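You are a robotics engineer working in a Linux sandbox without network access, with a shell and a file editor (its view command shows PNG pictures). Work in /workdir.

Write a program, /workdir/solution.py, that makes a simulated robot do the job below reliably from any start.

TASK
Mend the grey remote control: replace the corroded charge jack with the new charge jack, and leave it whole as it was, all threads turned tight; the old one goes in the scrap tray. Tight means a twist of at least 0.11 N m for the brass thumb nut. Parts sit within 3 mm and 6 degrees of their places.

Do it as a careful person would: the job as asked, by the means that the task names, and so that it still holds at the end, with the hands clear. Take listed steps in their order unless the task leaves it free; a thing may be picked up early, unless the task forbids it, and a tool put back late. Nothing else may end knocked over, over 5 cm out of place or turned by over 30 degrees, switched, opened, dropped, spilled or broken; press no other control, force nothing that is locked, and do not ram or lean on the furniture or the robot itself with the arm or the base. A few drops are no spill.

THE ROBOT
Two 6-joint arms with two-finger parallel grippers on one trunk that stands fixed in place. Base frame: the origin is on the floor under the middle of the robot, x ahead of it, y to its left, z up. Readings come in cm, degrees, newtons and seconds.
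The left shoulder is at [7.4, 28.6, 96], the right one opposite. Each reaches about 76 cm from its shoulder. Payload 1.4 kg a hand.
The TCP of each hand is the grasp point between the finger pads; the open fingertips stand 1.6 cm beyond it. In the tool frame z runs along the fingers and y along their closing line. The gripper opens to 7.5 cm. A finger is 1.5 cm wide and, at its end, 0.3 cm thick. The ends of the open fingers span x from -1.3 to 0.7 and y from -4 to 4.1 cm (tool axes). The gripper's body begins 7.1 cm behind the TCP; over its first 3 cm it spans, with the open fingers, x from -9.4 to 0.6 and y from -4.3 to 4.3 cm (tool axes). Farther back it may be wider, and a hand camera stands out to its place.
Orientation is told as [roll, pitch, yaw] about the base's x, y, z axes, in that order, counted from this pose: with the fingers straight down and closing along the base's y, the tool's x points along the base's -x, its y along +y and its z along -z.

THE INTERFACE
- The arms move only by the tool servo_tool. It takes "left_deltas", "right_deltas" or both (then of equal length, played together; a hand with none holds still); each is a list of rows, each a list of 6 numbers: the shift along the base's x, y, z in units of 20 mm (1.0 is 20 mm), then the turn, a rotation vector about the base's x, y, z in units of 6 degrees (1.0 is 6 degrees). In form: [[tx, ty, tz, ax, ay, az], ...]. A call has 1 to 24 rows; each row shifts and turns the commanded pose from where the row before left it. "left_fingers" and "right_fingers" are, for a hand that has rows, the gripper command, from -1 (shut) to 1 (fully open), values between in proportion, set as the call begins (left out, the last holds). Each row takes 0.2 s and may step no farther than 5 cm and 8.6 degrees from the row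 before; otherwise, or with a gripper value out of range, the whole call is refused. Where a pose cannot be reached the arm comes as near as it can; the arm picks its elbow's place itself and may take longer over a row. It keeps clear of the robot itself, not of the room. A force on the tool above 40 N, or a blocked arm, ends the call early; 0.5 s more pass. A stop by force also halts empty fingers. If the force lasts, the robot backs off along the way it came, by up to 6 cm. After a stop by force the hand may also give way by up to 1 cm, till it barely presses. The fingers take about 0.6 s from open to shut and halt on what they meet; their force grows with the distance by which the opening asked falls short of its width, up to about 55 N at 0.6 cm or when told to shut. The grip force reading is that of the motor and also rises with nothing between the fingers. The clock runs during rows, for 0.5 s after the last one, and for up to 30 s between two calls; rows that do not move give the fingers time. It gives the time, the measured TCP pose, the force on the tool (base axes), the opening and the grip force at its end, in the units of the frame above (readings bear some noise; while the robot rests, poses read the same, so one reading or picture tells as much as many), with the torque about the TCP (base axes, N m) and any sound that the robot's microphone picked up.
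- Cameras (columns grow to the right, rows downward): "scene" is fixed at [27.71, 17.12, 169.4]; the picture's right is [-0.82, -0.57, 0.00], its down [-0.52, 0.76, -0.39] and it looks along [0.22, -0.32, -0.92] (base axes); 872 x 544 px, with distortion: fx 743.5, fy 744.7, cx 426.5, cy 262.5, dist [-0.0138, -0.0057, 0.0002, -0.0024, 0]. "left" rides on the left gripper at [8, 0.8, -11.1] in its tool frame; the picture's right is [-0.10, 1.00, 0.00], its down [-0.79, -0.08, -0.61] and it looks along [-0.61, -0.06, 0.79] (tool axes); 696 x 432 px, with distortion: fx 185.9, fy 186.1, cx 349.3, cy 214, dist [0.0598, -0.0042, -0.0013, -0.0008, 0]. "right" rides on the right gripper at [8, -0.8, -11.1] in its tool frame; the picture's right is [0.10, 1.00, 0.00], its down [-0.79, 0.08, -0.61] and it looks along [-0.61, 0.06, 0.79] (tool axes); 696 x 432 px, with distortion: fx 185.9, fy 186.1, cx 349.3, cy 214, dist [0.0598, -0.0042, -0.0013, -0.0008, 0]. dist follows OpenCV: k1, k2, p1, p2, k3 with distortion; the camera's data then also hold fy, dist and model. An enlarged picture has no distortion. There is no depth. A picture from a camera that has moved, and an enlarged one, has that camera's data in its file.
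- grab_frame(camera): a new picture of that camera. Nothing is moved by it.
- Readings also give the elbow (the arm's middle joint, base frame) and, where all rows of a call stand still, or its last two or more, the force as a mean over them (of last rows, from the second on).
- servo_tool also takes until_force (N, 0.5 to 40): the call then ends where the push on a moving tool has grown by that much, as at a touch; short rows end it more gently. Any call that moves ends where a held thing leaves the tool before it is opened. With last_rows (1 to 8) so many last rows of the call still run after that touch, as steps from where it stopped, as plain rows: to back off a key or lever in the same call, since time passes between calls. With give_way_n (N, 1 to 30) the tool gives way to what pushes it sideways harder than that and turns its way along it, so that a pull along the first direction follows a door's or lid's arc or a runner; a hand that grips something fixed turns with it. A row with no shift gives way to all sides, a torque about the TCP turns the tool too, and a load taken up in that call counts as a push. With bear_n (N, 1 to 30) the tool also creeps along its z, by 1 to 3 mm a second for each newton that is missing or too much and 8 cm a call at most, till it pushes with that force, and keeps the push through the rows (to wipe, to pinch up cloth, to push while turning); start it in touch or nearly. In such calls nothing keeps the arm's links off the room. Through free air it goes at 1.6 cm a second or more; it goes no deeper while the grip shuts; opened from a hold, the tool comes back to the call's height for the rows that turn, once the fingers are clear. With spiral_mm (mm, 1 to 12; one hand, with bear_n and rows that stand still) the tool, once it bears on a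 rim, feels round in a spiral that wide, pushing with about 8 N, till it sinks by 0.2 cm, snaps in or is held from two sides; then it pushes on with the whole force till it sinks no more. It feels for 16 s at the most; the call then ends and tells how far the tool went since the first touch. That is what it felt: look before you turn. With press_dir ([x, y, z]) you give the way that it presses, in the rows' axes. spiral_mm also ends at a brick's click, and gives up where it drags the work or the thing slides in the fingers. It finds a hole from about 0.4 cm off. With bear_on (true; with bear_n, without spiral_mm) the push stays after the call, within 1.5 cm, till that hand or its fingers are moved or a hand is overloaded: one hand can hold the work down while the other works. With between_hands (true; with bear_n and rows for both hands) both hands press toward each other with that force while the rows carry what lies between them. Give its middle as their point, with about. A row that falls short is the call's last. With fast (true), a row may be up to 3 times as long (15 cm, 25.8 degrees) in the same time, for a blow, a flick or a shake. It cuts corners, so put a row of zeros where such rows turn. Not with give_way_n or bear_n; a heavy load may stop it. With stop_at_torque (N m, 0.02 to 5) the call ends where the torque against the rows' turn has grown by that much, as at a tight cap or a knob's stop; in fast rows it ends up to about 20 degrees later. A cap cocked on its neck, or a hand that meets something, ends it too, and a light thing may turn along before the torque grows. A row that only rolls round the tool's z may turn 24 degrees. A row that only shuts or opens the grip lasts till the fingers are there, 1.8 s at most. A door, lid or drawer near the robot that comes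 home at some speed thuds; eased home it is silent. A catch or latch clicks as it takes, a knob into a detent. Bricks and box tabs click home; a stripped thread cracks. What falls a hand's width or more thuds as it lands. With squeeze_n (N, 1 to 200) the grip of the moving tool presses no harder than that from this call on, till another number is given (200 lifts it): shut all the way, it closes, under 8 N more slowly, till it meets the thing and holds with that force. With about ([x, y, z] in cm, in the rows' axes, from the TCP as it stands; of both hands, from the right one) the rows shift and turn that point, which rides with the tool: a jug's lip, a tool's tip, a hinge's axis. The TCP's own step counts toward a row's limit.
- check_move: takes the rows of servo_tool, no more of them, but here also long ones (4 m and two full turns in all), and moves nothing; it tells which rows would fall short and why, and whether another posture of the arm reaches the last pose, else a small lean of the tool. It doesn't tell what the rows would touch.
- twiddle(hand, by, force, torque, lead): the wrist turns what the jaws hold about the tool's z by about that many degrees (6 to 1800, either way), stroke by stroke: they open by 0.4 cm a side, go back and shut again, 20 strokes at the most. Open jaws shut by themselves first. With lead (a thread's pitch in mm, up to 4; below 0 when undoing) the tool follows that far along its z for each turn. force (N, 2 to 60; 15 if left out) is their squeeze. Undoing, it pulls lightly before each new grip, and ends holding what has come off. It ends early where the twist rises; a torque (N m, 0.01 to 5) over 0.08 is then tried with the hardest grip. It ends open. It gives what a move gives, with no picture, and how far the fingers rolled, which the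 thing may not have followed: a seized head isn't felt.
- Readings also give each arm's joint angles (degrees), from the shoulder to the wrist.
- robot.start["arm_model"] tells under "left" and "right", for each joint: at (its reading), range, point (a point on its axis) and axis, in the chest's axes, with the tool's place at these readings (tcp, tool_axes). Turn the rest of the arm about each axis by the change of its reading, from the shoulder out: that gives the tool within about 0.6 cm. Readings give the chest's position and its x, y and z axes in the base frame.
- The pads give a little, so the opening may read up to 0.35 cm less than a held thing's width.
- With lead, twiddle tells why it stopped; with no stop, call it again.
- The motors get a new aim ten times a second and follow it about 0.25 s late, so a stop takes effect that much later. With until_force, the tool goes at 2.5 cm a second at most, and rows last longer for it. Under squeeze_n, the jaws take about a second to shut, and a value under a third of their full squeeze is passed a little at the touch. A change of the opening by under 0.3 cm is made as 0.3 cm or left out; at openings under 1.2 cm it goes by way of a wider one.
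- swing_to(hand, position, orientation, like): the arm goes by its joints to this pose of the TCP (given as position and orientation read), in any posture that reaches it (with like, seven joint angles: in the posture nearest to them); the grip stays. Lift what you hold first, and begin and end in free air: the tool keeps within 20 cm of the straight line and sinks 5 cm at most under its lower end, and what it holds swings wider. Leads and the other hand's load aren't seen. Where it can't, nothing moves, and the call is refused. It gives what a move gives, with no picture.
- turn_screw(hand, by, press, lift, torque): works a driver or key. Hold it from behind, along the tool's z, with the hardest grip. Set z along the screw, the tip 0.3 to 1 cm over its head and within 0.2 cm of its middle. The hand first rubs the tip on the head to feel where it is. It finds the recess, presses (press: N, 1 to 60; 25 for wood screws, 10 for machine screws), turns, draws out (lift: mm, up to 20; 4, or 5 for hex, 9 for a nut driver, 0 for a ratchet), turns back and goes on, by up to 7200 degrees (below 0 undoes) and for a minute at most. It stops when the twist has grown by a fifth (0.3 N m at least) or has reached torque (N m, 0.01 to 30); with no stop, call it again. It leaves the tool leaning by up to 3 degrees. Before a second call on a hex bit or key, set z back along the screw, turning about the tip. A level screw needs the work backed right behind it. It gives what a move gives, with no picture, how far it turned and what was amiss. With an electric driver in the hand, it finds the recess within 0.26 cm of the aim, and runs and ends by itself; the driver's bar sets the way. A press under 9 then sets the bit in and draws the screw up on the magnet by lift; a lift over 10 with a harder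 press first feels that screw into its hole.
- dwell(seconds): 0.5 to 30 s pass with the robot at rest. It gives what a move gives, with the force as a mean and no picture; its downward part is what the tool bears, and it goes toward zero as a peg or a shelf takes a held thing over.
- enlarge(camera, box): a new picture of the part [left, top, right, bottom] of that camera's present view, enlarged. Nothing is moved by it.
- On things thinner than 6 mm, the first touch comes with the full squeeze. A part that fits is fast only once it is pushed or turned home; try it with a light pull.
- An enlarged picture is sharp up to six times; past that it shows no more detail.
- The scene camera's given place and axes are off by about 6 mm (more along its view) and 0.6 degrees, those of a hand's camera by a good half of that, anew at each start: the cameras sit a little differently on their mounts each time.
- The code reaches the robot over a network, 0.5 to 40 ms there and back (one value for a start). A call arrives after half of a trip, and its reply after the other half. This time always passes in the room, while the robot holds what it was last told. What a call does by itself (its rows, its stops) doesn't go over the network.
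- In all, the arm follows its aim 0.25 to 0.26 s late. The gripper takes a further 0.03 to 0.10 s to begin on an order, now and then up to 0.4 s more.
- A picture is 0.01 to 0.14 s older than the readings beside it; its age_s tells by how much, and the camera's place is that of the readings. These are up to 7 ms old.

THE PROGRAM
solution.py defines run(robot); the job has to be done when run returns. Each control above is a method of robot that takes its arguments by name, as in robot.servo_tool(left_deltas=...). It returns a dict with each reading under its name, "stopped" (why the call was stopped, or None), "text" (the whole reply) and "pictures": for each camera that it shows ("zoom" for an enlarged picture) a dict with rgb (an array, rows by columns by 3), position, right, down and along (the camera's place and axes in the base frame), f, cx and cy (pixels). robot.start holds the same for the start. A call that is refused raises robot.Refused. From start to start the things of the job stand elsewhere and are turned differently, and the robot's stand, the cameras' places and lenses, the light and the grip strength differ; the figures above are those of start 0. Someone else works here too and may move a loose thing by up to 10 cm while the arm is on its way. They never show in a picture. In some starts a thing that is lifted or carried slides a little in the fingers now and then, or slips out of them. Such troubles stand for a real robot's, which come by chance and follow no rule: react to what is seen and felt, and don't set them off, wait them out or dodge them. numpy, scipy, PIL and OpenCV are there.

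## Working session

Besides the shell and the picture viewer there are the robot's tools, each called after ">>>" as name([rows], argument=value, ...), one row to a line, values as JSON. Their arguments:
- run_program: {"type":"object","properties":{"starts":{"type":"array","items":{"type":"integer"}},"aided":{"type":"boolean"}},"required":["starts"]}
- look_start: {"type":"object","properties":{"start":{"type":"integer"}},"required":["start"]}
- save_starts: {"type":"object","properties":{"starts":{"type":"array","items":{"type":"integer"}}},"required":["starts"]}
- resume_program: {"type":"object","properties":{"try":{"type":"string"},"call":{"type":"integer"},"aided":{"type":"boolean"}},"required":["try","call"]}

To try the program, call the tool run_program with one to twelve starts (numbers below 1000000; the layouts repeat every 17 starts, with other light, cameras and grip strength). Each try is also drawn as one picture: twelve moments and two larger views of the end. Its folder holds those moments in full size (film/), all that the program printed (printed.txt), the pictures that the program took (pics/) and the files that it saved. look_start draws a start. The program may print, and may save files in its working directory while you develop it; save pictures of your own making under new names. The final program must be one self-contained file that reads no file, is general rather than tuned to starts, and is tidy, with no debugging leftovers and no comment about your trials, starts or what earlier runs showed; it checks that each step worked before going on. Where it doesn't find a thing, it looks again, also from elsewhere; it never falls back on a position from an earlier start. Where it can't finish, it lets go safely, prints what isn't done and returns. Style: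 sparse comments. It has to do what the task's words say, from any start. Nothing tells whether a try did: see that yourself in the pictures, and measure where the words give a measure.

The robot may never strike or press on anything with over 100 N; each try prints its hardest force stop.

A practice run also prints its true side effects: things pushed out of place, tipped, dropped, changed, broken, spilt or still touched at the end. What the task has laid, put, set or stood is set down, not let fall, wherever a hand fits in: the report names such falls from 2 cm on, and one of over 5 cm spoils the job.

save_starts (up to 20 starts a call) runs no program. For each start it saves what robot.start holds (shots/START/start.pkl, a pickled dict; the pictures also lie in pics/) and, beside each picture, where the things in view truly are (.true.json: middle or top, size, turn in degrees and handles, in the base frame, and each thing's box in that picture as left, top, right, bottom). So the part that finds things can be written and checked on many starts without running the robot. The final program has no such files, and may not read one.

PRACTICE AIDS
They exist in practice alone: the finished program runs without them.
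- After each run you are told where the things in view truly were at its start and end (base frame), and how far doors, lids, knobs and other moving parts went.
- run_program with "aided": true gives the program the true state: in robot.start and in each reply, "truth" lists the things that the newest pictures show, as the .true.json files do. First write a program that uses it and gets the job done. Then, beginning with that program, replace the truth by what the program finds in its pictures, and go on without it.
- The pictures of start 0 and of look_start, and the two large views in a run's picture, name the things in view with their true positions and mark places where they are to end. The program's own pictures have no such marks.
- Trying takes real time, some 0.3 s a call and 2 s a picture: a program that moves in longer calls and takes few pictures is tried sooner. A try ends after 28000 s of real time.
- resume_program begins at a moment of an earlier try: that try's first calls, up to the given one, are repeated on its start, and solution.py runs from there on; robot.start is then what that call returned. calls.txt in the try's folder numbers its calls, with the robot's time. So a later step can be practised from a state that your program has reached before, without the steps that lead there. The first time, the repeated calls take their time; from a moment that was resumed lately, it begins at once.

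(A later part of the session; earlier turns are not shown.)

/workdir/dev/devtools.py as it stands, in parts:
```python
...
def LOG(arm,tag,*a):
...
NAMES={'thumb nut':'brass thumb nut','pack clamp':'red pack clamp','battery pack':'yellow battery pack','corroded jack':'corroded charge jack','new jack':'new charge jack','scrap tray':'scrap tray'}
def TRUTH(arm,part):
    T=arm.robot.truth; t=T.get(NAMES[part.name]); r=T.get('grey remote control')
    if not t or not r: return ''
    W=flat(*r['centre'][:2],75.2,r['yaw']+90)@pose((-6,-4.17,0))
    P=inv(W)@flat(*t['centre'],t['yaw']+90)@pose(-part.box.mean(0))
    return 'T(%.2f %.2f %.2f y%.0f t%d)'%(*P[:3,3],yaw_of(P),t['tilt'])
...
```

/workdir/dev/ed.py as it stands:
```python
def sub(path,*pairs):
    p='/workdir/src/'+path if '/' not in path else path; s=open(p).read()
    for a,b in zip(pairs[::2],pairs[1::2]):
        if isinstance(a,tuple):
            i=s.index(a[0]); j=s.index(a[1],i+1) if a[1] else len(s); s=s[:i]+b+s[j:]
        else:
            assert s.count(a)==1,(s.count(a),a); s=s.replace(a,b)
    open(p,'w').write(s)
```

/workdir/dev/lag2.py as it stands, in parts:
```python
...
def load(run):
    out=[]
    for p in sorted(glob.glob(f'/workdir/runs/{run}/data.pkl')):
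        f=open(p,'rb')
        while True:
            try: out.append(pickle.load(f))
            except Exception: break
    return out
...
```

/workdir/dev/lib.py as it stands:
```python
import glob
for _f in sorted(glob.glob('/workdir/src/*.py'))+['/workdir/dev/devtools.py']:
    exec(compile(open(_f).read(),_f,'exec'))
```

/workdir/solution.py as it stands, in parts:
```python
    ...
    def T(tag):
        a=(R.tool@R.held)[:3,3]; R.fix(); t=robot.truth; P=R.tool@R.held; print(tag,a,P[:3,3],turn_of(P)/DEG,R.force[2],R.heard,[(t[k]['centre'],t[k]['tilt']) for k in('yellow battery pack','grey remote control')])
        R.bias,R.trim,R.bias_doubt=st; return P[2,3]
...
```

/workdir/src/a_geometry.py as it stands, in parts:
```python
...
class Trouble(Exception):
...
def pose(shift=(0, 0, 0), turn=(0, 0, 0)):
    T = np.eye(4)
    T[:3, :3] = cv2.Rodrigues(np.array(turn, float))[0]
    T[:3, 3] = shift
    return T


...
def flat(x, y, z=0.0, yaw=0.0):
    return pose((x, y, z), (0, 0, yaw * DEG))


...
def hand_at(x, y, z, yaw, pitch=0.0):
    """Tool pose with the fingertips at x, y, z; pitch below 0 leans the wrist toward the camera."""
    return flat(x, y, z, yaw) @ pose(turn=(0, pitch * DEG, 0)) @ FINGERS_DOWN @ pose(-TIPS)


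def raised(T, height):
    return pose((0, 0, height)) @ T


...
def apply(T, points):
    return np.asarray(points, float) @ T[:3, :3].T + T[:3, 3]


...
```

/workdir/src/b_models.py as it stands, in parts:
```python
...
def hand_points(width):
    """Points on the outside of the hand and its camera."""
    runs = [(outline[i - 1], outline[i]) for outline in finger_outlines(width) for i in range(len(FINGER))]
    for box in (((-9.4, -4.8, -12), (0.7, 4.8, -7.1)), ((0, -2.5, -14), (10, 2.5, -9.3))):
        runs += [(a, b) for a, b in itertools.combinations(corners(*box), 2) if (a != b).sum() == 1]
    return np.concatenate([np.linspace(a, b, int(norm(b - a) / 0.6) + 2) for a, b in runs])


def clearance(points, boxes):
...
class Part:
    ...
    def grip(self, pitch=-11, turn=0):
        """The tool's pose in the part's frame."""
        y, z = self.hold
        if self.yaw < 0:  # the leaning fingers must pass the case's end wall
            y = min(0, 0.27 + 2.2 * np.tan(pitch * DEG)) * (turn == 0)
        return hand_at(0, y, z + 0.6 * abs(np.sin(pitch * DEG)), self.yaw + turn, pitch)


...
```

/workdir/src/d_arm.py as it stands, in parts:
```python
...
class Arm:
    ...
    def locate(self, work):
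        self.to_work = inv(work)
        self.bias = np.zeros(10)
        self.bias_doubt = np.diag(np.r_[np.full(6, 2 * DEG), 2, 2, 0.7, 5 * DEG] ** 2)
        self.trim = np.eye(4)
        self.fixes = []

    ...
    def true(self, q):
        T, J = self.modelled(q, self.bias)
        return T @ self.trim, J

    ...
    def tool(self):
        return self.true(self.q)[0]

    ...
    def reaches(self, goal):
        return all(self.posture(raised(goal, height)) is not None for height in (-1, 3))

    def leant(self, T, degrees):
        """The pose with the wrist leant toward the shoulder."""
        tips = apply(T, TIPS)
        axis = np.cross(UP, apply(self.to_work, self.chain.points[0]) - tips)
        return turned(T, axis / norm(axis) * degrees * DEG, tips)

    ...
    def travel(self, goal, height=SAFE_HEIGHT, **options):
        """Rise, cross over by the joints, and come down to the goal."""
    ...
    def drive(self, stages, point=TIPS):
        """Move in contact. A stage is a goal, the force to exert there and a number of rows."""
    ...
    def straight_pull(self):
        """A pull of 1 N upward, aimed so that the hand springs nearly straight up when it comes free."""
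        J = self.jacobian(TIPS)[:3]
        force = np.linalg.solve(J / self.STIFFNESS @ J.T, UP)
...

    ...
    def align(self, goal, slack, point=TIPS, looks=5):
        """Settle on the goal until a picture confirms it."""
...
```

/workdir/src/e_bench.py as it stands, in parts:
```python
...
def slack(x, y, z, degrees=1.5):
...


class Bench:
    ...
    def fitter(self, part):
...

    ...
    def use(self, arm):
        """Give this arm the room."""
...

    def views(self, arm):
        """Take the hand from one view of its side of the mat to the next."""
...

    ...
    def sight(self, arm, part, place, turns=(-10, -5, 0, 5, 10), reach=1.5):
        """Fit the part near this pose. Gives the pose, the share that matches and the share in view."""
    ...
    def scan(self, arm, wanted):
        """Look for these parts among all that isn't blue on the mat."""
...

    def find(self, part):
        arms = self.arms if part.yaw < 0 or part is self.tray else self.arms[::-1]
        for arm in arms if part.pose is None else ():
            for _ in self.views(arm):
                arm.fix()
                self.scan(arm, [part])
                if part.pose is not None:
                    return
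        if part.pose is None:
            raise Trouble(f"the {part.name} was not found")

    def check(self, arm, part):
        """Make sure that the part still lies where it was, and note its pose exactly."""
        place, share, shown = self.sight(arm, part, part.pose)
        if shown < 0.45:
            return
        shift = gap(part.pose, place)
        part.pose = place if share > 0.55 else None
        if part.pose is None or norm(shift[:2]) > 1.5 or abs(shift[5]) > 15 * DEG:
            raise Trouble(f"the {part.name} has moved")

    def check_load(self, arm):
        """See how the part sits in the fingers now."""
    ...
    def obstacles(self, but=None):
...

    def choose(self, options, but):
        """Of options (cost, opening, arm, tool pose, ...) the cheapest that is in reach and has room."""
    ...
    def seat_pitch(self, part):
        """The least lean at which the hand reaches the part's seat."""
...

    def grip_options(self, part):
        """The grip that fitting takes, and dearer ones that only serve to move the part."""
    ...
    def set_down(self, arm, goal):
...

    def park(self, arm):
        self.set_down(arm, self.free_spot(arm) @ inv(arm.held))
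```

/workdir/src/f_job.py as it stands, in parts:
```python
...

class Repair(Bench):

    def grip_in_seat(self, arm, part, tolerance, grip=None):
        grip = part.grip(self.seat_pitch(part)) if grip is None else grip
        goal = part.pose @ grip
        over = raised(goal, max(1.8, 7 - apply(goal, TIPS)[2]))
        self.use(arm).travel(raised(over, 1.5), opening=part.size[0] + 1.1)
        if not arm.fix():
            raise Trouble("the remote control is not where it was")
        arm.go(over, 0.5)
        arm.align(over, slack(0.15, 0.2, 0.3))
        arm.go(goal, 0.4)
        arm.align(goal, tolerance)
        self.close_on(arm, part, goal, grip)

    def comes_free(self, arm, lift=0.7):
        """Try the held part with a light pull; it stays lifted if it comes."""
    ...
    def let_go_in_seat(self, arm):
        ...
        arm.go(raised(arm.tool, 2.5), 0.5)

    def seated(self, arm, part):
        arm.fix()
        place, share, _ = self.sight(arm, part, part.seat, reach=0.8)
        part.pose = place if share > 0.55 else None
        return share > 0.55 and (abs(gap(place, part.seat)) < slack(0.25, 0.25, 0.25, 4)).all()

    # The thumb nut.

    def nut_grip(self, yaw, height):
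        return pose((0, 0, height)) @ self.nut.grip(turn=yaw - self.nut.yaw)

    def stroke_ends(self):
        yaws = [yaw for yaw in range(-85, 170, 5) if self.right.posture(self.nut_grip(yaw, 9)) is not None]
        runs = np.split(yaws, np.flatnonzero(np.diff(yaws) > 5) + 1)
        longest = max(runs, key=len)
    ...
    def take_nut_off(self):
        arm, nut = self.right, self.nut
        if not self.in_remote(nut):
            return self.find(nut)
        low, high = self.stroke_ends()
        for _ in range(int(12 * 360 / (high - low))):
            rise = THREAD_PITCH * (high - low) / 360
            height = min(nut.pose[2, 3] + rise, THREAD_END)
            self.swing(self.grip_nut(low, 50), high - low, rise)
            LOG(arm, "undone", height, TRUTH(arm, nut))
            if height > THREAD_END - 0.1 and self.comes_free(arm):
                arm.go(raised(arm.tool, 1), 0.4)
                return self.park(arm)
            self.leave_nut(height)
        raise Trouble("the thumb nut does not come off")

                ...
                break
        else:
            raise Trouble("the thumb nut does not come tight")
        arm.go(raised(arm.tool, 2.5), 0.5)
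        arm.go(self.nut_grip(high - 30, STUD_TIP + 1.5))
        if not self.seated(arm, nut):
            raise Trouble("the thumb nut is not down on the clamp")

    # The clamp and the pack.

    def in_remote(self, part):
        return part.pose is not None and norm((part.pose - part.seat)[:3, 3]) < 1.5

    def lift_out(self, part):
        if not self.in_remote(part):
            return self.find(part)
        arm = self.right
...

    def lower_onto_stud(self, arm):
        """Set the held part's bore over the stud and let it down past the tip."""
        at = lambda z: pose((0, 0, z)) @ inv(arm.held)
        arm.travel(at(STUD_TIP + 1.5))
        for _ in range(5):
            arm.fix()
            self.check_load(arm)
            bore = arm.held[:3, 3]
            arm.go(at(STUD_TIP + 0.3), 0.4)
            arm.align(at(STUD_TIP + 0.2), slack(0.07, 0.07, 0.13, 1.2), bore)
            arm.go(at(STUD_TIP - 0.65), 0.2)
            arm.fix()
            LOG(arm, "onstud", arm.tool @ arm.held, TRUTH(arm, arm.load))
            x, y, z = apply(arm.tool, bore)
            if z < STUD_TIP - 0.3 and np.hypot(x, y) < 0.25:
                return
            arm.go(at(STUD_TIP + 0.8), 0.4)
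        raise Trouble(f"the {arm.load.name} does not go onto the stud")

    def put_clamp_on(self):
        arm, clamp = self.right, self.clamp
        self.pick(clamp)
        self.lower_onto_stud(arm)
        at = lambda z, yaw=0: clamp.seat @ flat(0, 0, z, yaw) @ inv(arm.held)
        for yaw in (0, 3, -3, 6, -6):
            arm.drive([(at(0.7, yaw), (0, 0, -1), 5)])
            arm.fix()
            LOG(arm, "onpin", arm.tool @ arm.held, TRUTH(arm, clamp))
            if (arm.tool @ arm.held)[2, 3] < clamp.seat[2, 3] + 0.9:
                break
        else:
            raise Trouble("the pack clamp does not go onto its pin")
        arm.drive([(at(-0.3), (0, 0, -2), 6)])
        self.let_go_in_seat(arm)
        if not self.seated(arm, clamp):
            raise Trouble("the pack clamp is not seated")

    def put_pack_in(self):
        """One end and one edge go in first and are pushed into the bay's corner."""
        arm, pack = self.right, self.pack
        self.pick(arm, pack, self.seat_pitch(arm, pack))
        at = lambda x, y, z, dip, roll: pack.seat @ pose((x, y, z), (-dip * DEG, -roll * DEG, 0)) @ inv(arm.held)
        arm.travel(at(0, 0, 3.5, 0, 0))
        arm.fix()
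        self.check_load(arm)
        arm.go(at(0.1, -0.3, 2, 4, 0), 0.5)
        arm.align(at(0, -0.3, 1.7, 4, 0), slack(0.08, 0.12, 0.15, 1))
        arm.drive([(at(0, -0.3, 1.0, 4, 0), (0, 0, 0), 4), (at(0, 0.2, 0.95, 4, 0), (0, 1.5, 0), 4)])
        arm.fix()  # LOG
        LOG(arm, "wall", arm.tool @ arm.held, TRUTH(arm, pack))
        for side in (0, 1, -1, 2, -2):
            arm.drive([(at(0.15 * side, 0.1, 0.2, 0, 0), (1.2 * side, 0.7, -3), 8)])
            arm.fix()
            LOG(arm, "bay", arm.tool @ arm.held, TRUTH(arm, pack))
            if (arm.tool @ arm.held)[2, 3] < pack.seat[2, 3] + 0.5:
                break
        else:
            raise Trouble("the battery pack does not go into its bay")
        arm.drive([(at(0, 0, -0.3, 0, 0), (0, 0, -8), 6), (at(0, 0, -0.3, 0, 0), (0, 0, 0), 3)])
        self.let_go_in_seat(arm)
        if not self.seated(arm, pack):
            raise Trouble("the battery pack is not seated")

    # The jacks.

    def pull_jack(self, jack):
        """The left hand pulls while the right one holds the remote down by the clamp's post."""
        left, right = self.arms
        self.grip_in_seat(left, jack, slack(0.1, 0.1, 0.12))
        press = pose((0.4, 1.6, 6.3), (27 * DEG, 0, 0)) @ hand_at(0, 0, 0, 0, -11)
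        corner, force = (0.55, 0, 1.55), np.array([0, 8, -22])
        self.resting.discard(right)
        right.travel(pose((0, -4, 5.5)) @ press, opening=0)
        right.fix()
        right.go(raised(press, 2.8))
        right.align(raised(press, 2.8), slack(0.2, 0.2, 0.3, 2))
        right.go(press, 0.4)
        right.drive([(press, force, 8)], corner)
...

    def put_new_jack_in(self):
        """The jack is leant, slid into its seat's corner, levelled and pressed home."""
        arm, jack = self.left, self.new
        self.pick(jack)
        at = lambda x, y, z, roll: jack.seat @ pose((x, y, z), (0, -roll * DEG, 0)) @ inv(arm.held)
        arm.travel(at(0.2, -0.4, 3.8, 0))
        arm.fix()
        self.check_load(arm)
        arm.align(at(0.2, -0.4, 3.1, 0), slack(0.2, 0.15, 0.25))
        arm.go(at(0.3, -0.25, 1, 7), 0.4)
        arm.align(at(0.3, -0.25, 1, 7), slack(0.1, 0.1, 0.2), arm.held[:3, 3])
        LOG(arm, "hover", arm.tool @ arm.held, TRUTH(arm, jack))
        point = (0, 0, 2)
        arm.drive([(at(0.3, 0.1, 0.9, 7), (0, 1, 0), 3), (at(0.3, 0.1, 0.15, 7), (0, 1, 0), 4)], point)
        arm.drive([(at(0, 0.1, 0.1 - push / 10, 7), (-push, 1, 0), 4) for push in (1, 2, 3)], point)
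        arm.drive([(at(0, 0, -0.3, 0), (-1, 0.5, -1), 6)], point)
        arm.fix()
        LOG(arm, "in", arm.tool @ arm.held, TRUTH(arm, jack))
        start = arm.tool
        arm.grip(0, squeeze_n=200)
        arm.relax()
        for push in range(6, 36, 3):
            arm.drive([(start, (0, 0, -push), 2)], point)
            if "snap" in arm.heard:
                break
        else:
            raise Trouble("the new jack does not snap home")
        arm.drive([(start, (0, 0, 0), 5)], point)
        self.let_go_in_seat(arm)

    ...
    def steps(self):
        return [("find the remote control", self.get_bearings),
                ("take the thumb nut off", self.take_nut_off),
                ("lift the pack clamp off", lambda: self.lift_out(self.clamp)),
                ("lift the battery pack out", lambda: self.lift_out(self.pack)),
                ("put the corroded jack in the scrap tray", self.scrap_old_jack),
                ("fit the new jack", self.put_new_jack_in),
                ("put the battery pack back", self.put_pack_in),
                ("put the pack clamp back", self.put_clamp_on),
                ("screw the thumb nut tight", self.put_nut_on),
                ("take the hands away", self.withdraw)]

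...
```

```bash
cd /workdir && ls runs/039_start0 runs/031_start1 | head -60; cat runs/039_start0/printed.txt
```

```text
runs/031_start1:
calls.txt
data.pkl
film
film.png
job0.pkl
job118.pkl
job138.pkl
job15.pkl
job174.pkl
job216.pkl
job272.pkl
job305.pkl
job334.pkl
job463.pkl
job504.pkl
job544.pkl
log.txt
pics
printed.txt
shots.pkl
solution.py

runs/039_start0:
calls.txt
data.pkl
film
film.png
log.txt
pics
printed.txt
shots.pkl
solution.py
[-0.18  0.25  1.  ]
8 [0.06 8.31 5.21] [-0.02  8.31  5.05] [ 0.16  0.37 -0.05] -4.8  [([46.8, -7.1, 81.5], 0), ([52.8, -11.3, 79.3], 0)]
10 [0.11 8.39 5.39] [-0.04  8.31  5.16] [ 0.21  0.42 -0.03] -8.6  [([46.8, -7.1, 81.6], 0), ([52.8, -11.3, 79.2], 0)]
12 [0.12 8.4  5.51] [-0.04  8.31  5.23] [ 0.23  0.41 -0.02] -6.2  [([46.8, -7.1, 81.7], 0), ([52.8, -11.3, 79.3], 0)]
14 [0.16 8.41 5.75] [-0.04  8.32  5.44] [ 0.25  0.45 -0.  ] -9.1  [([46.8, -7.1, 82.0], 0), ([52.8, -11.2, 79.3], 0)]
16 [0.63 7.66 8.95] [0.43 7.56 8.78] [-2.43 -1.45  0.02] -3.6  [([47.2, -7.8, 85.3], 3), ([52.8, -11.2, 79.3], 0)]
```

View /workdir/start0/pics/000_scene.png

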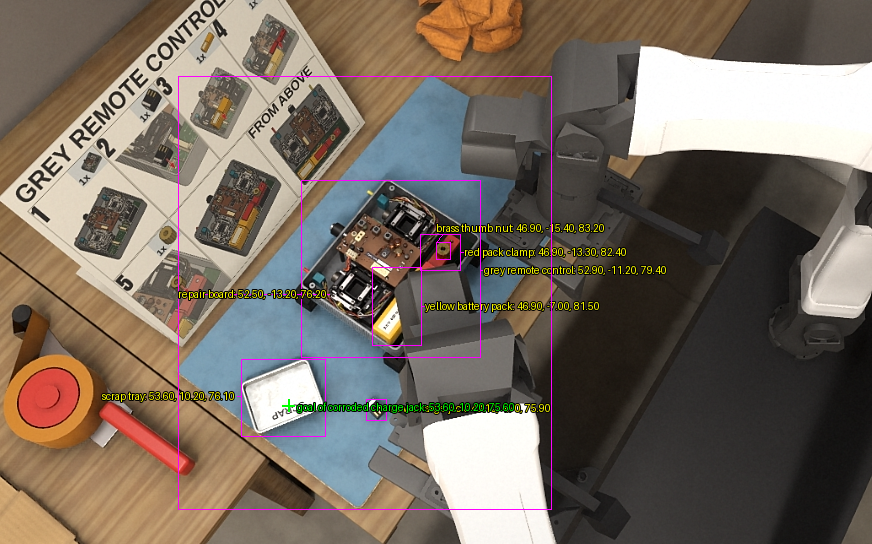

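```bash
cd /workdir && for r in 031_start1 031_start5; do echo == $r; awk '/===== 6/{f=1} /===== 7/{f=0} f' runs/$r/log.txt | grep -E "wall|bay|drive|load|TROUBLE|sight" | cut -c1-190; done
```

```text
== 031_start1
277 r sight battery pack [7.92 -17.13 -0.15 -0.18 0.33 -0.06] 0.92 1.00 T(7.80 -17.13 -0.00 y-0 t0)
279 r sight battery pack [7.93 -17.27 -0.20 -0.02 0.27 -0.31] 0.92 1.00 T(7.80 -17.13 -0.00 y-0 t0)
281 r sight battery pack [7.93 -17.14 -0.26 0.10 0.38 -0.12] 0.93 1.00 T(7.80 -17.13 -0.00 y-0 t0)
285 r load [0.02 -0.00 -0.00 -0.06 -0.03 -0.36] 0.94 102 [7.65 -17.25 0.83 0.03 0.90 -0.13] T(7.50 -17.23 1.00 y-0 t1)
289 r load [0.00 -0.00 -0.01 -0.11 0.21 -0.02] 0.93 99 [-0.02 7.99 8.25 -0.64 -0.02 -0.30] T(-0.10 7.87 8.30 y-0 t1)
294 r drive [-0.18 0.06 0.19 0.19 0.32 0.02] (0, 1.5, 0) [-2.50 -6.00 -0.80] 2.81 
295 r wall [-0.10 8.47 6.08 -3.83 0.26 0.04] T(-0.20 8.47 6.20 y-0 t4)
296 r drive [0.12 -0.04 0.48 0.17 0.29 0.03] (0.0, 0.7, -3) [2.20 1.90 2.90] 2.81 
297 r bay [-0.10 8.48 5.63 -0.01 0.31 0.26] T(-0.20 8.37 5.70 y-0 t0)
298 r drive [-0.02 0.00 -0.13 -0.51 0.31 0.16] (1.2, 0.7, -3) [-3.50 -2.40 2.70] 2.81 
299 r bay [0.02 8.45 4.97 -0.21 0.46 0.30] T(0.00 8.37 5.10 y-0 t1)
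300 r drive [-0.09 0.13 0.14 -0.01 0.36 0.18] (0, 0, 0) [0.10 3.40 6.80] 2.81 
305 r sight battery pack [0.01 8.29 4.92 0.11 0.13 0.19] 0.88 1.00 T(-0.10 8.37 4.90 y-0 t0)
== 031_start5
317 r sight battery pack [8.08 -17.01 -0.10 -0.29 -0.33 0.06] 0.92 1.00 T(8.30 -16.93 -0.00 y-0 t0)
319 r sight battery pack [8.13 -17.03 -0.13 -0.07 -0.26 0.08] 0.88 1.00 T(8.30 -16.93 -0.00 y-0 t0)
321 r sight battery pack [8.16 -16.85 -0.19 -0.02 -0.49 0.24] 0.92 1.00 T(8.30 -16.93 -0.00 y-0 t0)
330 r load [0.01 -0.01 -0.08 0.11 -0.19 -0.58] 0.90 96 [8.31 -16.91 1.38 0.17 -0.37 -0.17] T(8.50 -16.93 1.50 y-0 t0)
334 r load [-0.01 -0.01 -0.00 0.06 0.45 -0.19] 0.92 97 [0.18 8.28 8.40 -0.59 0.02 0.14] T(0.10 8.27 8.50 y-0 t1)
353 r drive [0.16 0.93 0.51 0.87 -0.60 0.63] (0, 1.5, 0) [-6.20 -4.50 -3.40] 2.82 
354 r wall [0.36 9.18 6.42 -3.26 -0.81 0.45] T(0.30 9.17 6.50 y-0 t4)
355 r drive [0.47 0.49 0.69 1.78 -0.95 0.03] (0.0, 0.7, -3) [5.10 3.90 2.90] 2.82 
356 r bay [0.34 9.23 5.84 1.73 -0.66 0.27] T(0.30 9.17 5.90 y-0 t3)
357 r drive [0.73 0.47 0.73 2.01 -1.93 0.19] (1.2, 0.7, -3) [3.50 2.60 -1.00] 2.82 
358 r bay [0.90 9.01 5.86 2.20 -1.73 0.26] T(0.80 8.97 5.90 y-0 t3)
359 r drive [0.58 0.75 0.73 1.93 -1.72 -0.02] (-1.2, 0.7, -3) [6.40 2.00 1.60] 2.82 
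360 r bay [0.75 8.97 5.85 1.92 -1.84 -0.40] T(0.70 8.87 5.90 y-1 t3)
361 r drive [0.76 0.36 0.68 1.29 -1.26 0.16] (2.4, 0.7, -3) [-9.20 -5.00 1.50] 2.82 
362 r bay [0.90 9.02 5.84 1.40 -1.24 0.38] T(0.80 8.97 5.90 y-0 t3)
363 r drive [0.34 0.52 0.73 1.74 -0.95 -0.33] (-2.4, 0.7, -3) [4.60 2.60 1.70] 2.82 
364 r bay [0.41 8.81 5.80 1.61 -1.22 -0.52] T(0.30 8.77 5.90 y-1 t3)
TROUBLE the battery pack does not go into its bay
372 r load [-0.00 0.01 -0.05 -0.16 -1.61 0.33] 0.95 101 [8.79 -17.03 2.38 1.71 -1.72 -0.51] T(8.90 -16.83 2.60 y-1 t3)
377 r sight battery pack [8.08 -17.05 -0.19 -0.31 -0.11 -0.42] 0.91 1.00 T(8.30 -16.73 -0.00 y-1 t0)
379 r sight battery pack [8.06 -17.11 -0.18 -0.44 -0.24 -0.37] 0.92 1.00 T(8.30 -16.73 -0.00 y-1 t0)
381 r sight battery pack [8.10 -16.99 -0.19 -0.34 -0.06 -0.34] 0.92 1.00 T(8.30 -16.73 -0.00 y-1 t0)
383 r sight battery pack [8.14 -16.89 -0.23 -0.18 -0.01 -0.21] 0.89 1.00 T(8.30 -16.73 -0.00 y-1 t0)
387 r load [-0.03 -0.01 -0.01 -0.14 0.01 -0.31] 0.94 101 [8.51 -16.98 1.58 -0.20 -0.94 -0.29] T(8.70 -16.73 1.80 y-1 t1)
TROUBLE the right arm stopped: stopped in row 10 (right hand): the held thing left the tool; the commanded pose is now the measured one
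395 r sight battery pack [9.52 -16.82 -0.24 0.02 -0.49 7.59] 0.83 1.00 T(9.30 -16.83 -0.00 y8 t0)
398 r sight battery pack [9.16 -16.91 -0.11 -0.10 -0.35 7.75] 0.92 1.00 T(9.30 -16.83 -0.00 y8 t0)
402 r sight battery pack [9.18 -16.96 -0.11 -0.02 -0.21 7.77] 0.91 1.00 T(9.30 -16.83 -0.00 y8 t0)
406 r sight battery pack [9.16 -16.90 -0.19 0.12 -0.03 7.71] 0.92 1.00 T(9.30 -16.83 -0.00 y8 t0)
409 r load [0.06 -0.01 -0.08 -0.16 0.13 -0.11] 0.94 101 [9.50 -17.01 1.52 -0.20 -1.74 7.78] T(9.60 -16.83 1.60 y8 t1)
413 r load [0.01 -0.00 -0.02 -0.16 0.20 -0.09] 0.88 93 [-0.05 8.10 7.92 -0.52 -0.11 0.30] T(-0.10 8.17 8.00 y-0 t1)
423 r drive [-0.24 0.20 -0.15 0.22 0.57 0.29] (0, 1.5, 0) [-7.80 -5.80 -2.60] 2.82 
424 r wall [-0.12 8.50 5.68 -4.13 0.20 -0.12] T(-0.20 8.57 5.80 y-0 t4)
425 r drive [-0.01 -0.15 0.46 0.11 -0.45 -0.12] (0.0, 0.7, -3) [5.70 3.40 2.60] 2.82 
426 r bay [-0.13 8.45 5.66 0.44 -0.20 0.33] T(-0.20 8.37 5.70 y-0 t1)
427 r drive [0.03 -0.09 -0.18 0.05 0.19 -0.40] (1.2, 0.7, -3) [-8.30 -2.70 1.20] 2.82 
428 r bay [0.08 8.37 4.96 0.24 0.36 -0.16] T(0.00 8.27 5.00 y-1 t1)
429 r drive [-0.08 0.05 0.16 0.34 0.26 -0.08] (0, 0, 0) [-0.70 1.10 9.70] 2.82 
434 r sight battery pack [0.06 8.26 4.97 0.06 -0.11 -0.33] 0.89 1.00 T(0.00 8.27 4.90 y-1 t0)
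```

```bash
cd /workdir && cp -r src /tmp/src_bak_040 && cat > /tmp/e5.py <<'EOF'
import sys; sys.path.insert(0,'/workdir/dev')
from ed import sub
sub('b_models.py',
'''        if self.yaw < 0:  # the leaning fingers must pass the case's end wall''',
'''        if "jack" in self.name:  # the leaning fingers must pass the case's end wall''')
sub('f_job.py',
('    def grip_in_seat(','        goal = part.pose @ grip'),
'''    def in_remote(self, part):
        self.find(part)
        return norm((part.pose - part.seat)[:3, 3]) < 1.8

    def grip_in_seat(self, arm, part, grip, tolerance):
''',
('    # The clamp and the pack.','    def lower_onto_stud('),
'''    # Taking parts out.

    def lift_clamp(self):
        arm, clamp = self.right, self.clamp
        self.grip_in_seat(arm, clamp, clamp.grip(self.seat_pitch(clamp)), slack(0.1, 0.2, 0.1))
        if not any(self.comes_free(arm, lift) for lift in (1.0, 1.4)):
            self.let_go_in_seat(arm)
            raise Trouble("the pack clamp does not lift")
        arm.go(raised(clamp.seat, 2.6) @ inv(arm.held), 0.4)

    @contextlib.contextmanager
    def holding_down(self):
        """The right hand presses on the clamp's post meanwhile."""
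        arm, press = self.right, pose((0.4, 1.6, 6.3), (27 * DEG, 0, 0)) @ hand_at(0, 0, 0, 0, -11)
        corner = (0.55, 0, 1.55)
        self.resting.discard(arm)
        arm.travel(pose((0, -4, 5.5)) @ press, opening=0)
        arm.fix()
        arm.go(raised(press, 2.8))
        arm.align(raised(press, 2.8), slack(0.2, 0.2, 0.3, 2))
        try:
            arm.go(press, 0.4)
            arm.drive([(press, (0, 8, -22), 8)], corner)
            yield
        finally:
            arm.drive([(press, (0, 0, 0), 8)], corner)
            arm.go(raised(press, 3))
            arm.go(pose((0, -5, 5.5)) @ press)

    def pull_out(self, part):
        arm = self.left
        if part is self.pack:
            self.grip_in_seat(arm, part, PULLING_GRIP, slack(0.12, 0.3, 0.2))
        else:
            self.grip_in_seat(arm, part, part.grip(self.seat_pitch(part)), slack(0.1, 0.1, 0.12))
        start, upward = arm.tool, arm.straight_pull()
        rise = lambda: arm.tool[2, 3] - start[2, 3]
        with self.holding_down():
            arm.grip(0, squeeze_n=200)
            for pull in range(4, 37, 2):
                arm.drive([(start, pull * upward, 3)])
                # The arm bends under the pull, so the readings rise before the part does.
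                if "pop" in arm.heard or rise() > 1.1 + 0.03 * pull:
                    arm.go(pose((0, -0.2, max(1.5, rise()))) @ start, 0.5)
                    break
            else:
                arm.drive([(start, (0, 0, 0), 5)])
        arm.fix()
        if rise() < 0.9:
            self.let_go_in_seat(arm)
            raise Trouble(f"the {part.name} does not come out")

    def take(self, part):
        """Get the part into the hand that fits it, from the mat or out of the remote."""
        if not self.in_remote(part):
            self.pick(part)
        elif part is self.clamp:
            self.lift_clamp()
        else:
            self.pull_out(part)

    def set_aside(self, part):
        if self.in_remote(part):
            self.take(part)
            self.park(self.fitter(part))

    def scrap_old_jack(self):
        arm, old, tray = self.left, self.old, self.tray
        self.find(tray)
        self.take(old)
        options = []
        for yaw, lean in itertools.product(range(-60, 181, 20), (0, 8, 16, 24)):
            goal = arm.leant(flat(*tray.pose[:2, 3], 0.4 + lean / 50, yaw) @ inv(arm.held), lean)
            options.append((abs(yaw) / 200 + lean / 10, 2.6, arm, goal))
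        goal, before = self.choose(options, tray)[2], tray.pose
        self.use(arm).travel(raised(goal, 3))
        self.check(arm, tray)
        self.set_down(arm, pose((*(tray.pose - before)[:2, 3], 0)) @ goal)

    # Putting parts in.

''',
'''        self.pick(clamp)
''','''        self.take(clamp)
''',
('    def put_pack_in(','    def put_new_jack_in('),
'''    def put_pack_in(self):
        """One end goes in first and is pushed to the wall; then the pack is levelled and pressed down."""
        arm, pack = self.left, self.pack
        self.take(pack)
        at = lambda x, y, z, dip=0: pack.seat @ pose((x, y, z), (-dip * DEG, 0, 0)) @ inv(arm.held)
        off = lambda: (arm.tool @ arm.held - pack.seat)[:3, 3]
        self.use(arm).travel(at(0, 0, 3.5))
        for attempt in range(4):
            arm.fix()
            self.check_load(arm)
            for height, tolerance in ((1.8, slack(0.1, 0.15, 0.25, 1)), (1.1, slack(0.15, 0.25, 0.15, 1))):
                arm.go(at(0, -0.3, height, 4), 0.4)
                arm.align(at(0, -0.3, height, 4), tolerance, looks=3)
            arm.drive([(at(0, 0.15, 1, 4), (0, 1.5, 0), 4)])
            arm.fix()  # LOG
            LOG(arm, "wall", arm.tool @ arm.held, TRUTH(arm, pack))
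            for strength in (0, 1, 1.5, 1.5):
                side = -strength * np.sign(off()[0])
                arm.drive([(at(0.15 * side, 0.1, 0.2), (1.2 * side, 0.7, -3), 8)])
                arm.fix()
                LOG(arm, "bay", arm.tool @ arm.held, TRUTH(arm, pack))
                if off()[2] < 0.6 or abs(off()[1]) > 0.4:
                    break
            for push in range(8, 33, 4) if (abs(off()) < (0.25, 0.4, 0.9)).all() else ():
                arm.drive([(at(0, 0, -0.3), (0, 0, -push), 4)])
                arm.fix()
                LOG(arm, "press", arm.tool @ arm.held, TRUTH(arm, pack))
                if off()[2] < 0.12:
                    break
                arm.grip(0, squeeze_n=200)
            if off()[2] < 0.4:
                break
            arm.go(at(0, -0.3, 2.2), 0.4)
        else:
            raise Trouble("the battery pack does not go into its bay")
        arm.drive([(at(0, 0, -0.3), (0, 0, 0), 4)])
        self.let_go_in_seat(arm)
        if not self.seated(arm, pack):
            raise Trouble("the battery pack is not seated")

''',
'''        self.pick(jack)
''','''        self.take(jack)
''',
'''        arm.travel(at(0.2, -0.4, 3.8, 0))''','''        self.use(arm).travel(at(0.2, -0.4, 3.8, 0))''',
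'''        if not self.in_remote(nut):
            return self.find(nut)
''','''        if not self.in_remote(nut):
            return
''',
'self.lift_out(self.clamp)','self.set_aside(self.clamp)',
'self.lift_out(self.pack)','self.set_aside(self.pack)',
'''

class Repair(Bench):''','''PULLING_GRIP = hand_at(0, 0.6, 1.55, -90, -27)  # on the pack, leant clear of the other hand


class Repair(Bench):''',
)
sub('e_bench.py',
('    def find(self, part):','    def check(self'),
'''    def find(self, part):
        """Unless its place is known, look for the part on the mat and then at its seat."""
        arms = self.arms if part.yaw < 0 or part is self.tray else self.arms[::-1]
        for arm in arms if part.pose is None else ():
            for _ in self.views(arm):
                arm.fix()
                self.scan(arm, [part])
                if part.pose is not None:
                    return
        if part.pose is None and part.seat is not None:
            self.use(arms[0]).travel(raised(part.seat @ part.grip(self.seat_pitch(part)), 3.5), opening=5)
            self.seated(arms[0], part)
        if part.pose is None:
            raise Trouble(f"the {part.name} was not found")

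    def seated(self, arm, part):
        arm.fix()
        place, share, _ = self.sight(arm, part, part.seat, reach=0.8)
        part.pose = place if share > 0.55 else None
        return share > 0.55 and (abs(gap(place, part.seat)) < slack(0.25, 0.25, 0.25, 4)).all()

''',
'''    def park(self, arm):
        self.set_down(arm,''','''    def park(self, arm):
        self.set_down(self.use(arm),''')
sub('f_job.py',('    def seated(self','    # The thumb nut.'),'')
EOF
python /tmp/e5.py && sed -n 1,30p src/f_job.py
cat > /tmp/plan.py <<'EOF'
import sys,json,os,time; sys.path.insert(0,'/workdir/dev'); os.chdir('/tmp')
import lib
from lib import *
class Rb: truth={}
def fmt(T): 
    p=apply(T,TIPS); e=Rotation.from_matrix((T@FINGERS_DOWN)[:3,:3]).as_euler('yxz',degrees=True); return '(%.0f %.0f y%.0f p%.0f r%.0f)'%(p[0],p[1],e[2],e[0],e[1])
for s in range(17):
    st=pickle.load(open(f'/workdir/shots/{s}/start.pkl','rb')); T={}; r=Rb(); r.start=st; t0=time.time()
    for c in ('scene','left','right'):
        for t in json.load(open(f'/workdir/shots/{s}/pics/000_{c}.true.json'))['things']:
            if 'centre' in t: T[t['name']]=t
    W=flat(*(np.array(T['grey remote control']['centre'][:2])-(6,4.17)),75.2)
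    J=Repair(r); out=[]
    for a in J.arms: a.locate(W)
    for p in (J.new,J.tray): t=T[NAMES[p.name]]; p.pose=inv(W)@flat(*t['centre'][:2],75.2,t['yaw']+90)
    def sd(arm,goal): out.append(arm.name[0]+fmt(goal)); arm.load.pose=goal@arm.held; arm.load=None
    J.set_down=sd; J.use=lambda a:a
    def pick(p):
        for k in range(2):
            op,hand,G,rolled,grip,fits=J.choose([*J.grip_options(p)],p); out.append(hand.name[0].upper()+fmt(G)+'%.1f'%clearance(apply(G,hand_points(op)),J.obstacles(p)))
            p.pose=None
            if fits: break
            hand.load=p; hand.held=inv(grip); J.park(hand)
    try:
        out.append('tray(%.0f %.0f)'%tuple(J.tray.pose[:2,3]))
        for p in J.parts[:3]:
            a=J.fitter(p); g=PULLING_GRIP if p is J.pack else p.grip(J.seat_pitch(p))
            if not a.reaches(raised(p.seat,1)@g): out.append('UNREACH '+p.name)
            a.load=p; p.pose=None; a.held=inv(g); J.park(a)
        arm=J.left; arm.held=inv(J.old.grip(J.seat_pitch(J.old))); options=[]
        for yaw, lean in itertools.product(range(-60, 181, 20), (0, 8, 16, 24)):
            goal = arm.leant(flat(*J.tray.pose[:2, 3], 0.4 + lean / 50, yaw) @ inv(arm.held), lean)
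            options.append((abs(yaw) / 200 + lean / 10, 2.6, arm, goal))
        out.append('T'+fmt(J.choose(options,J.tray)[2]))
        out.append('| jack'); pick(J.new); out.append('| pack'); pick(J.pack)
    except Trouble as e: out.append(str(e))
    print(s,*out[:1],*out[3:],'%.0fs'%(time.time()-t0))
EOF
python /tmp/plan.py
```

```text
# ---------------------------------------------------------------- the repair

THREAD_PITCH = 0.08
THREAD_END, STUD_TIP = 7.8, 8.3
TIGHT = 0.27  # N m over the wrist's own drag: well over what is asked, as the reading is rough
PULLING_GRIP = hand_at(0, 0.6, 1.55, -90, -27)  # on the pack, leant clear of the other hand


class Repair(Bench):

    def in_remote(self, part):
        self.find(part)
        return norm((part.pose - part.seat)[:3, 3]) < 1.8

    def grip_in_seat(self, arm, part, grip, tolerance):
        goal = part.pose @ grip
        over = raised(goal, max(1.8, 7 - apply(goal, TIPS)[2]))
        self.use(arm).travel(raised(over, 1.5), opening=part.size[0] + 1.1)
        if not arm.fix():
            raise Trouble("the remote control is not where it was")
        arm.go(over, 0.5)
        arm.align(over, slack(0.15, 0.2, 0.3))
        arm.go(goal, 0.4)
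        arm.align(goal, tolerance)
        self.close_on(arm, part, goal, grip)

    def comes_free(self, arm, lift=0.7):
        """Try the held part with a light pull; it stays lifted if it comes."""
        arm.fix()
        start = arm.tool
0 tray(7 26) there is no free spot for the battery pack 7s
1 tray(-9 21) l(8 25 y-90 p-27 r0) T(-9 21 y-90 p-11 r0) | jack L(1 21 y-54 p-11 r0)3.1 l(1 23 y90 p-11 r0) L(1 23 y-90 p-11 r0)3.3 | pack L(8 24 y-90 p-11 r0)5.7 8s
2 tray(10 24) l(-7 25 y-90 p-27 r0) T(10 24 y-90 p-11 r0) | jack L(-6 5 y-36 p-38 r0)1.2 l(0 22 y-120 p-38 r0) L(0 22 y-30 p-11 r-0)3.6 | pack L(-7 24 y-90 p-11 r0)6.1 8s
3 tray(5 26) l(-7 24 y-90 p-27 r0) T(5 25 y-90 p-11 r0) | jack L(-0 18 y34 p-11 r0)0.6 | pack L(-7 23 y-90 p-11 r0)4.4 6s
4 tray(5 26) there is no free spot for the battery pack 7s
5 tray(8 25) l(-7 25 y-90 p-27 r0) T(8 25 y-90 p-15 r0) | jack L(-6 12 y34 p-38 r0)1.1 l(0 27 y60 p-38 r0) L(-0 27 y-120 p-15 r0)2.6 | pack L(-7 24 y-90 p-27 r0)8.3 8s
6 tray(6 25) l(-7 25 y-90 p-27 r0) T(6 25 y-90 p-11 r0) | jack L(7 16 y-122 p-38 r0)1.1 l(-1 22 y-120 p-38 r0) L(-1 22 y-30 p-11 r-0)2.4 | pack L(-7 24 y-90 p-11 r0)6.1 8s
7 tray(10 24) l(-7 25 y-90 p-27 r0) T(10 23 y-90 p-15 r0) | jack L(2 19 y-92 p-11 r0)1.4 l(0 22 y-0 p-11 r0) L(-0 22 y-90 p-15 r0)3.3 | pack L(-7 24 y-90 p-23 r0)7.9 8s
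8 tray(10 24) l(-7 25 y-90 p-27 r0) T(10 23 y-90 p-18 r7) | jack L(4 18 y-41 p-25 r0)1.1 l(-0 22 y-120 p-25 r0) L(0 22 y-30 p-15 r0)3.5 | pack L(-7 24 y-90 p-27 r0)8.3 8s
9 tray(3 27) l(-7 25 y-90 p-27 r0) T(3 27 y-90 p-11 r0) | jack L(-5 11 y6 p-38 r0)1.1 l(11 21 y-0 p-38 r0) L(11 21 y-90 p-11 r0)2.7 | pack L(-7 24 y-90 p-11 r0)2.3 8s
10 tray(10 24) l(-7 25 y-90 p-27 r0) T(10 23 y-90 p-15 r0) | jack L(10 16 y-91 p-38 r-0)1.1 l(0 22 y-120 p-38 r0) L(0 22 y-30 p-15 r0)3.5 | pack L(-7 24 y-90 p-23 r0)7.9 8s
11 tray(10 24) l(-7 25 y-90 p-27 r0) T(10 24 y-90 p-11 r0) | jack L(8 17 y-87 p-38 r15)1.2 l(0 26 y60 p-38 r0) L(-0 26 y-120 p-11 r0)3.3 | pack L(-7 24 y-90 p-15 r0)6.7 8s
12 tray(-5 23) l(13 25 y-90 p-27 r0) T(-5 23 y-90 p-11 r0) | jack L(7 17 y-80 p-38 r0)1.9 l(5 20 y-120 p-38 r0) L(5 20 y-30 p-11 r-0)2.8 | pack L(13 24 y-90 p-11 r0)5.7 8s
13 tray(10 24) l(-7 25 y-90 p-27 r0) T(10 24 y-90 p-11 r0) | jack L(2 21 y-129 p-11 r0)2.3 l(0 22 y-0 p-11 r0) L(-0 22 y-90 p-11 r0)3.3 | pack L(-7 24 y-90 p-11 r0)6.1 7s
14 tray(10 24) l(1 25 y-90 p-27 r0) T(10 24 y-90 p-11 r0) | jack L(-5 22 y23 p-11 r0)1.9 | pack L(1 24 y-90 p-11 r0)3.1 5s
15 tray(10 24) l(-7 25 y-90 p-27 r0) T(10 24 y-90 p-11 r0) | jack L(-6 3 y-18 p-38 r0)1.9 l(0 26 y60 p-38 r0) L(-0 26 y-120 p-11 r0)3.3 | pack L(-7 24 y-90 p-11 r0)6.1 7s
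16 tray(10 24) l(1 25 y-90 p-27 r0) T(10 24 y-90 p-11 r0) | jack L(-6 16 y-104 p-11 r0)1.0 | pack L(1 24 y-90 p-11 r0)3.1 5s
```

```bash
cd /workdir && cat > /tmp/d.py <<'EOF'
import sys,json,os,time; sys.path.insert(0,'/workdir/dev'); os.chdir('/tmp')
from lib import *
for s in range(17):
    T={}
    for c in ('scene','left','right'):
        for t in json.load(open(f'/workdir/shots/{s}/pics/000_{c}.true.json'))['things']:
            if 'centre' in t: T[t['name']]=t
    o=np.array(T['grey remote control']['centre'][:2])-(6,4.17)
    print(s,o,[(k,(np.array(t['centre'][:2])-o).round().tolist(),np.round(t['size']).tolist()) for k,t in T.items() if k not in NAMES.values() and k not in('grey remote control','repair board')], 'tray',T['scrap tray']['yaw'],T['scrap tray']['size'])
EOF
python /tmp/d.py; python - <<'EOF'
import cv2,numpy as np
ims=[cv2.resize(cv2.imread(f'/workdir/shots/{s}/pics/000_scene.png'),None,fx=.5,fy=.5,interpolation=cv2.INTER_AREA) for s in (1,3,4,5,6,7,9,12,14,15,16,2)]
cv2.imwrite('/tmp/k.png',np.vstack([np.hstack(ims[i:i+4]) for i in (0,4,8)]))
EOF
```

```text
0 [ 46.9  -15.37] [] tray 58.0 [9.0, 7.0, 1.8]
1 [31.9  -5.37] [('red tape gun', [26.0, 41.0], [31.0, 12.0, 6.0])] tray -174.0 [9.0, 7.0, 1.8]Traceback (most recent call last):
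  File "/tmp/d.py", line 9, in <module>
    print(s,o,[(k,(np.array(t['centre'][:2])-o).round().tolist(),np.round(t['size']).tolist()) for k,t in T.items() if k not in NAMES.values() and k not in('grey remote control','repair board')], 'tray',T['scrap tray']['yaw'],T['scrap tray']['size'])
                                                                          ~^^^^^^^^
KeyError: 'size'
```

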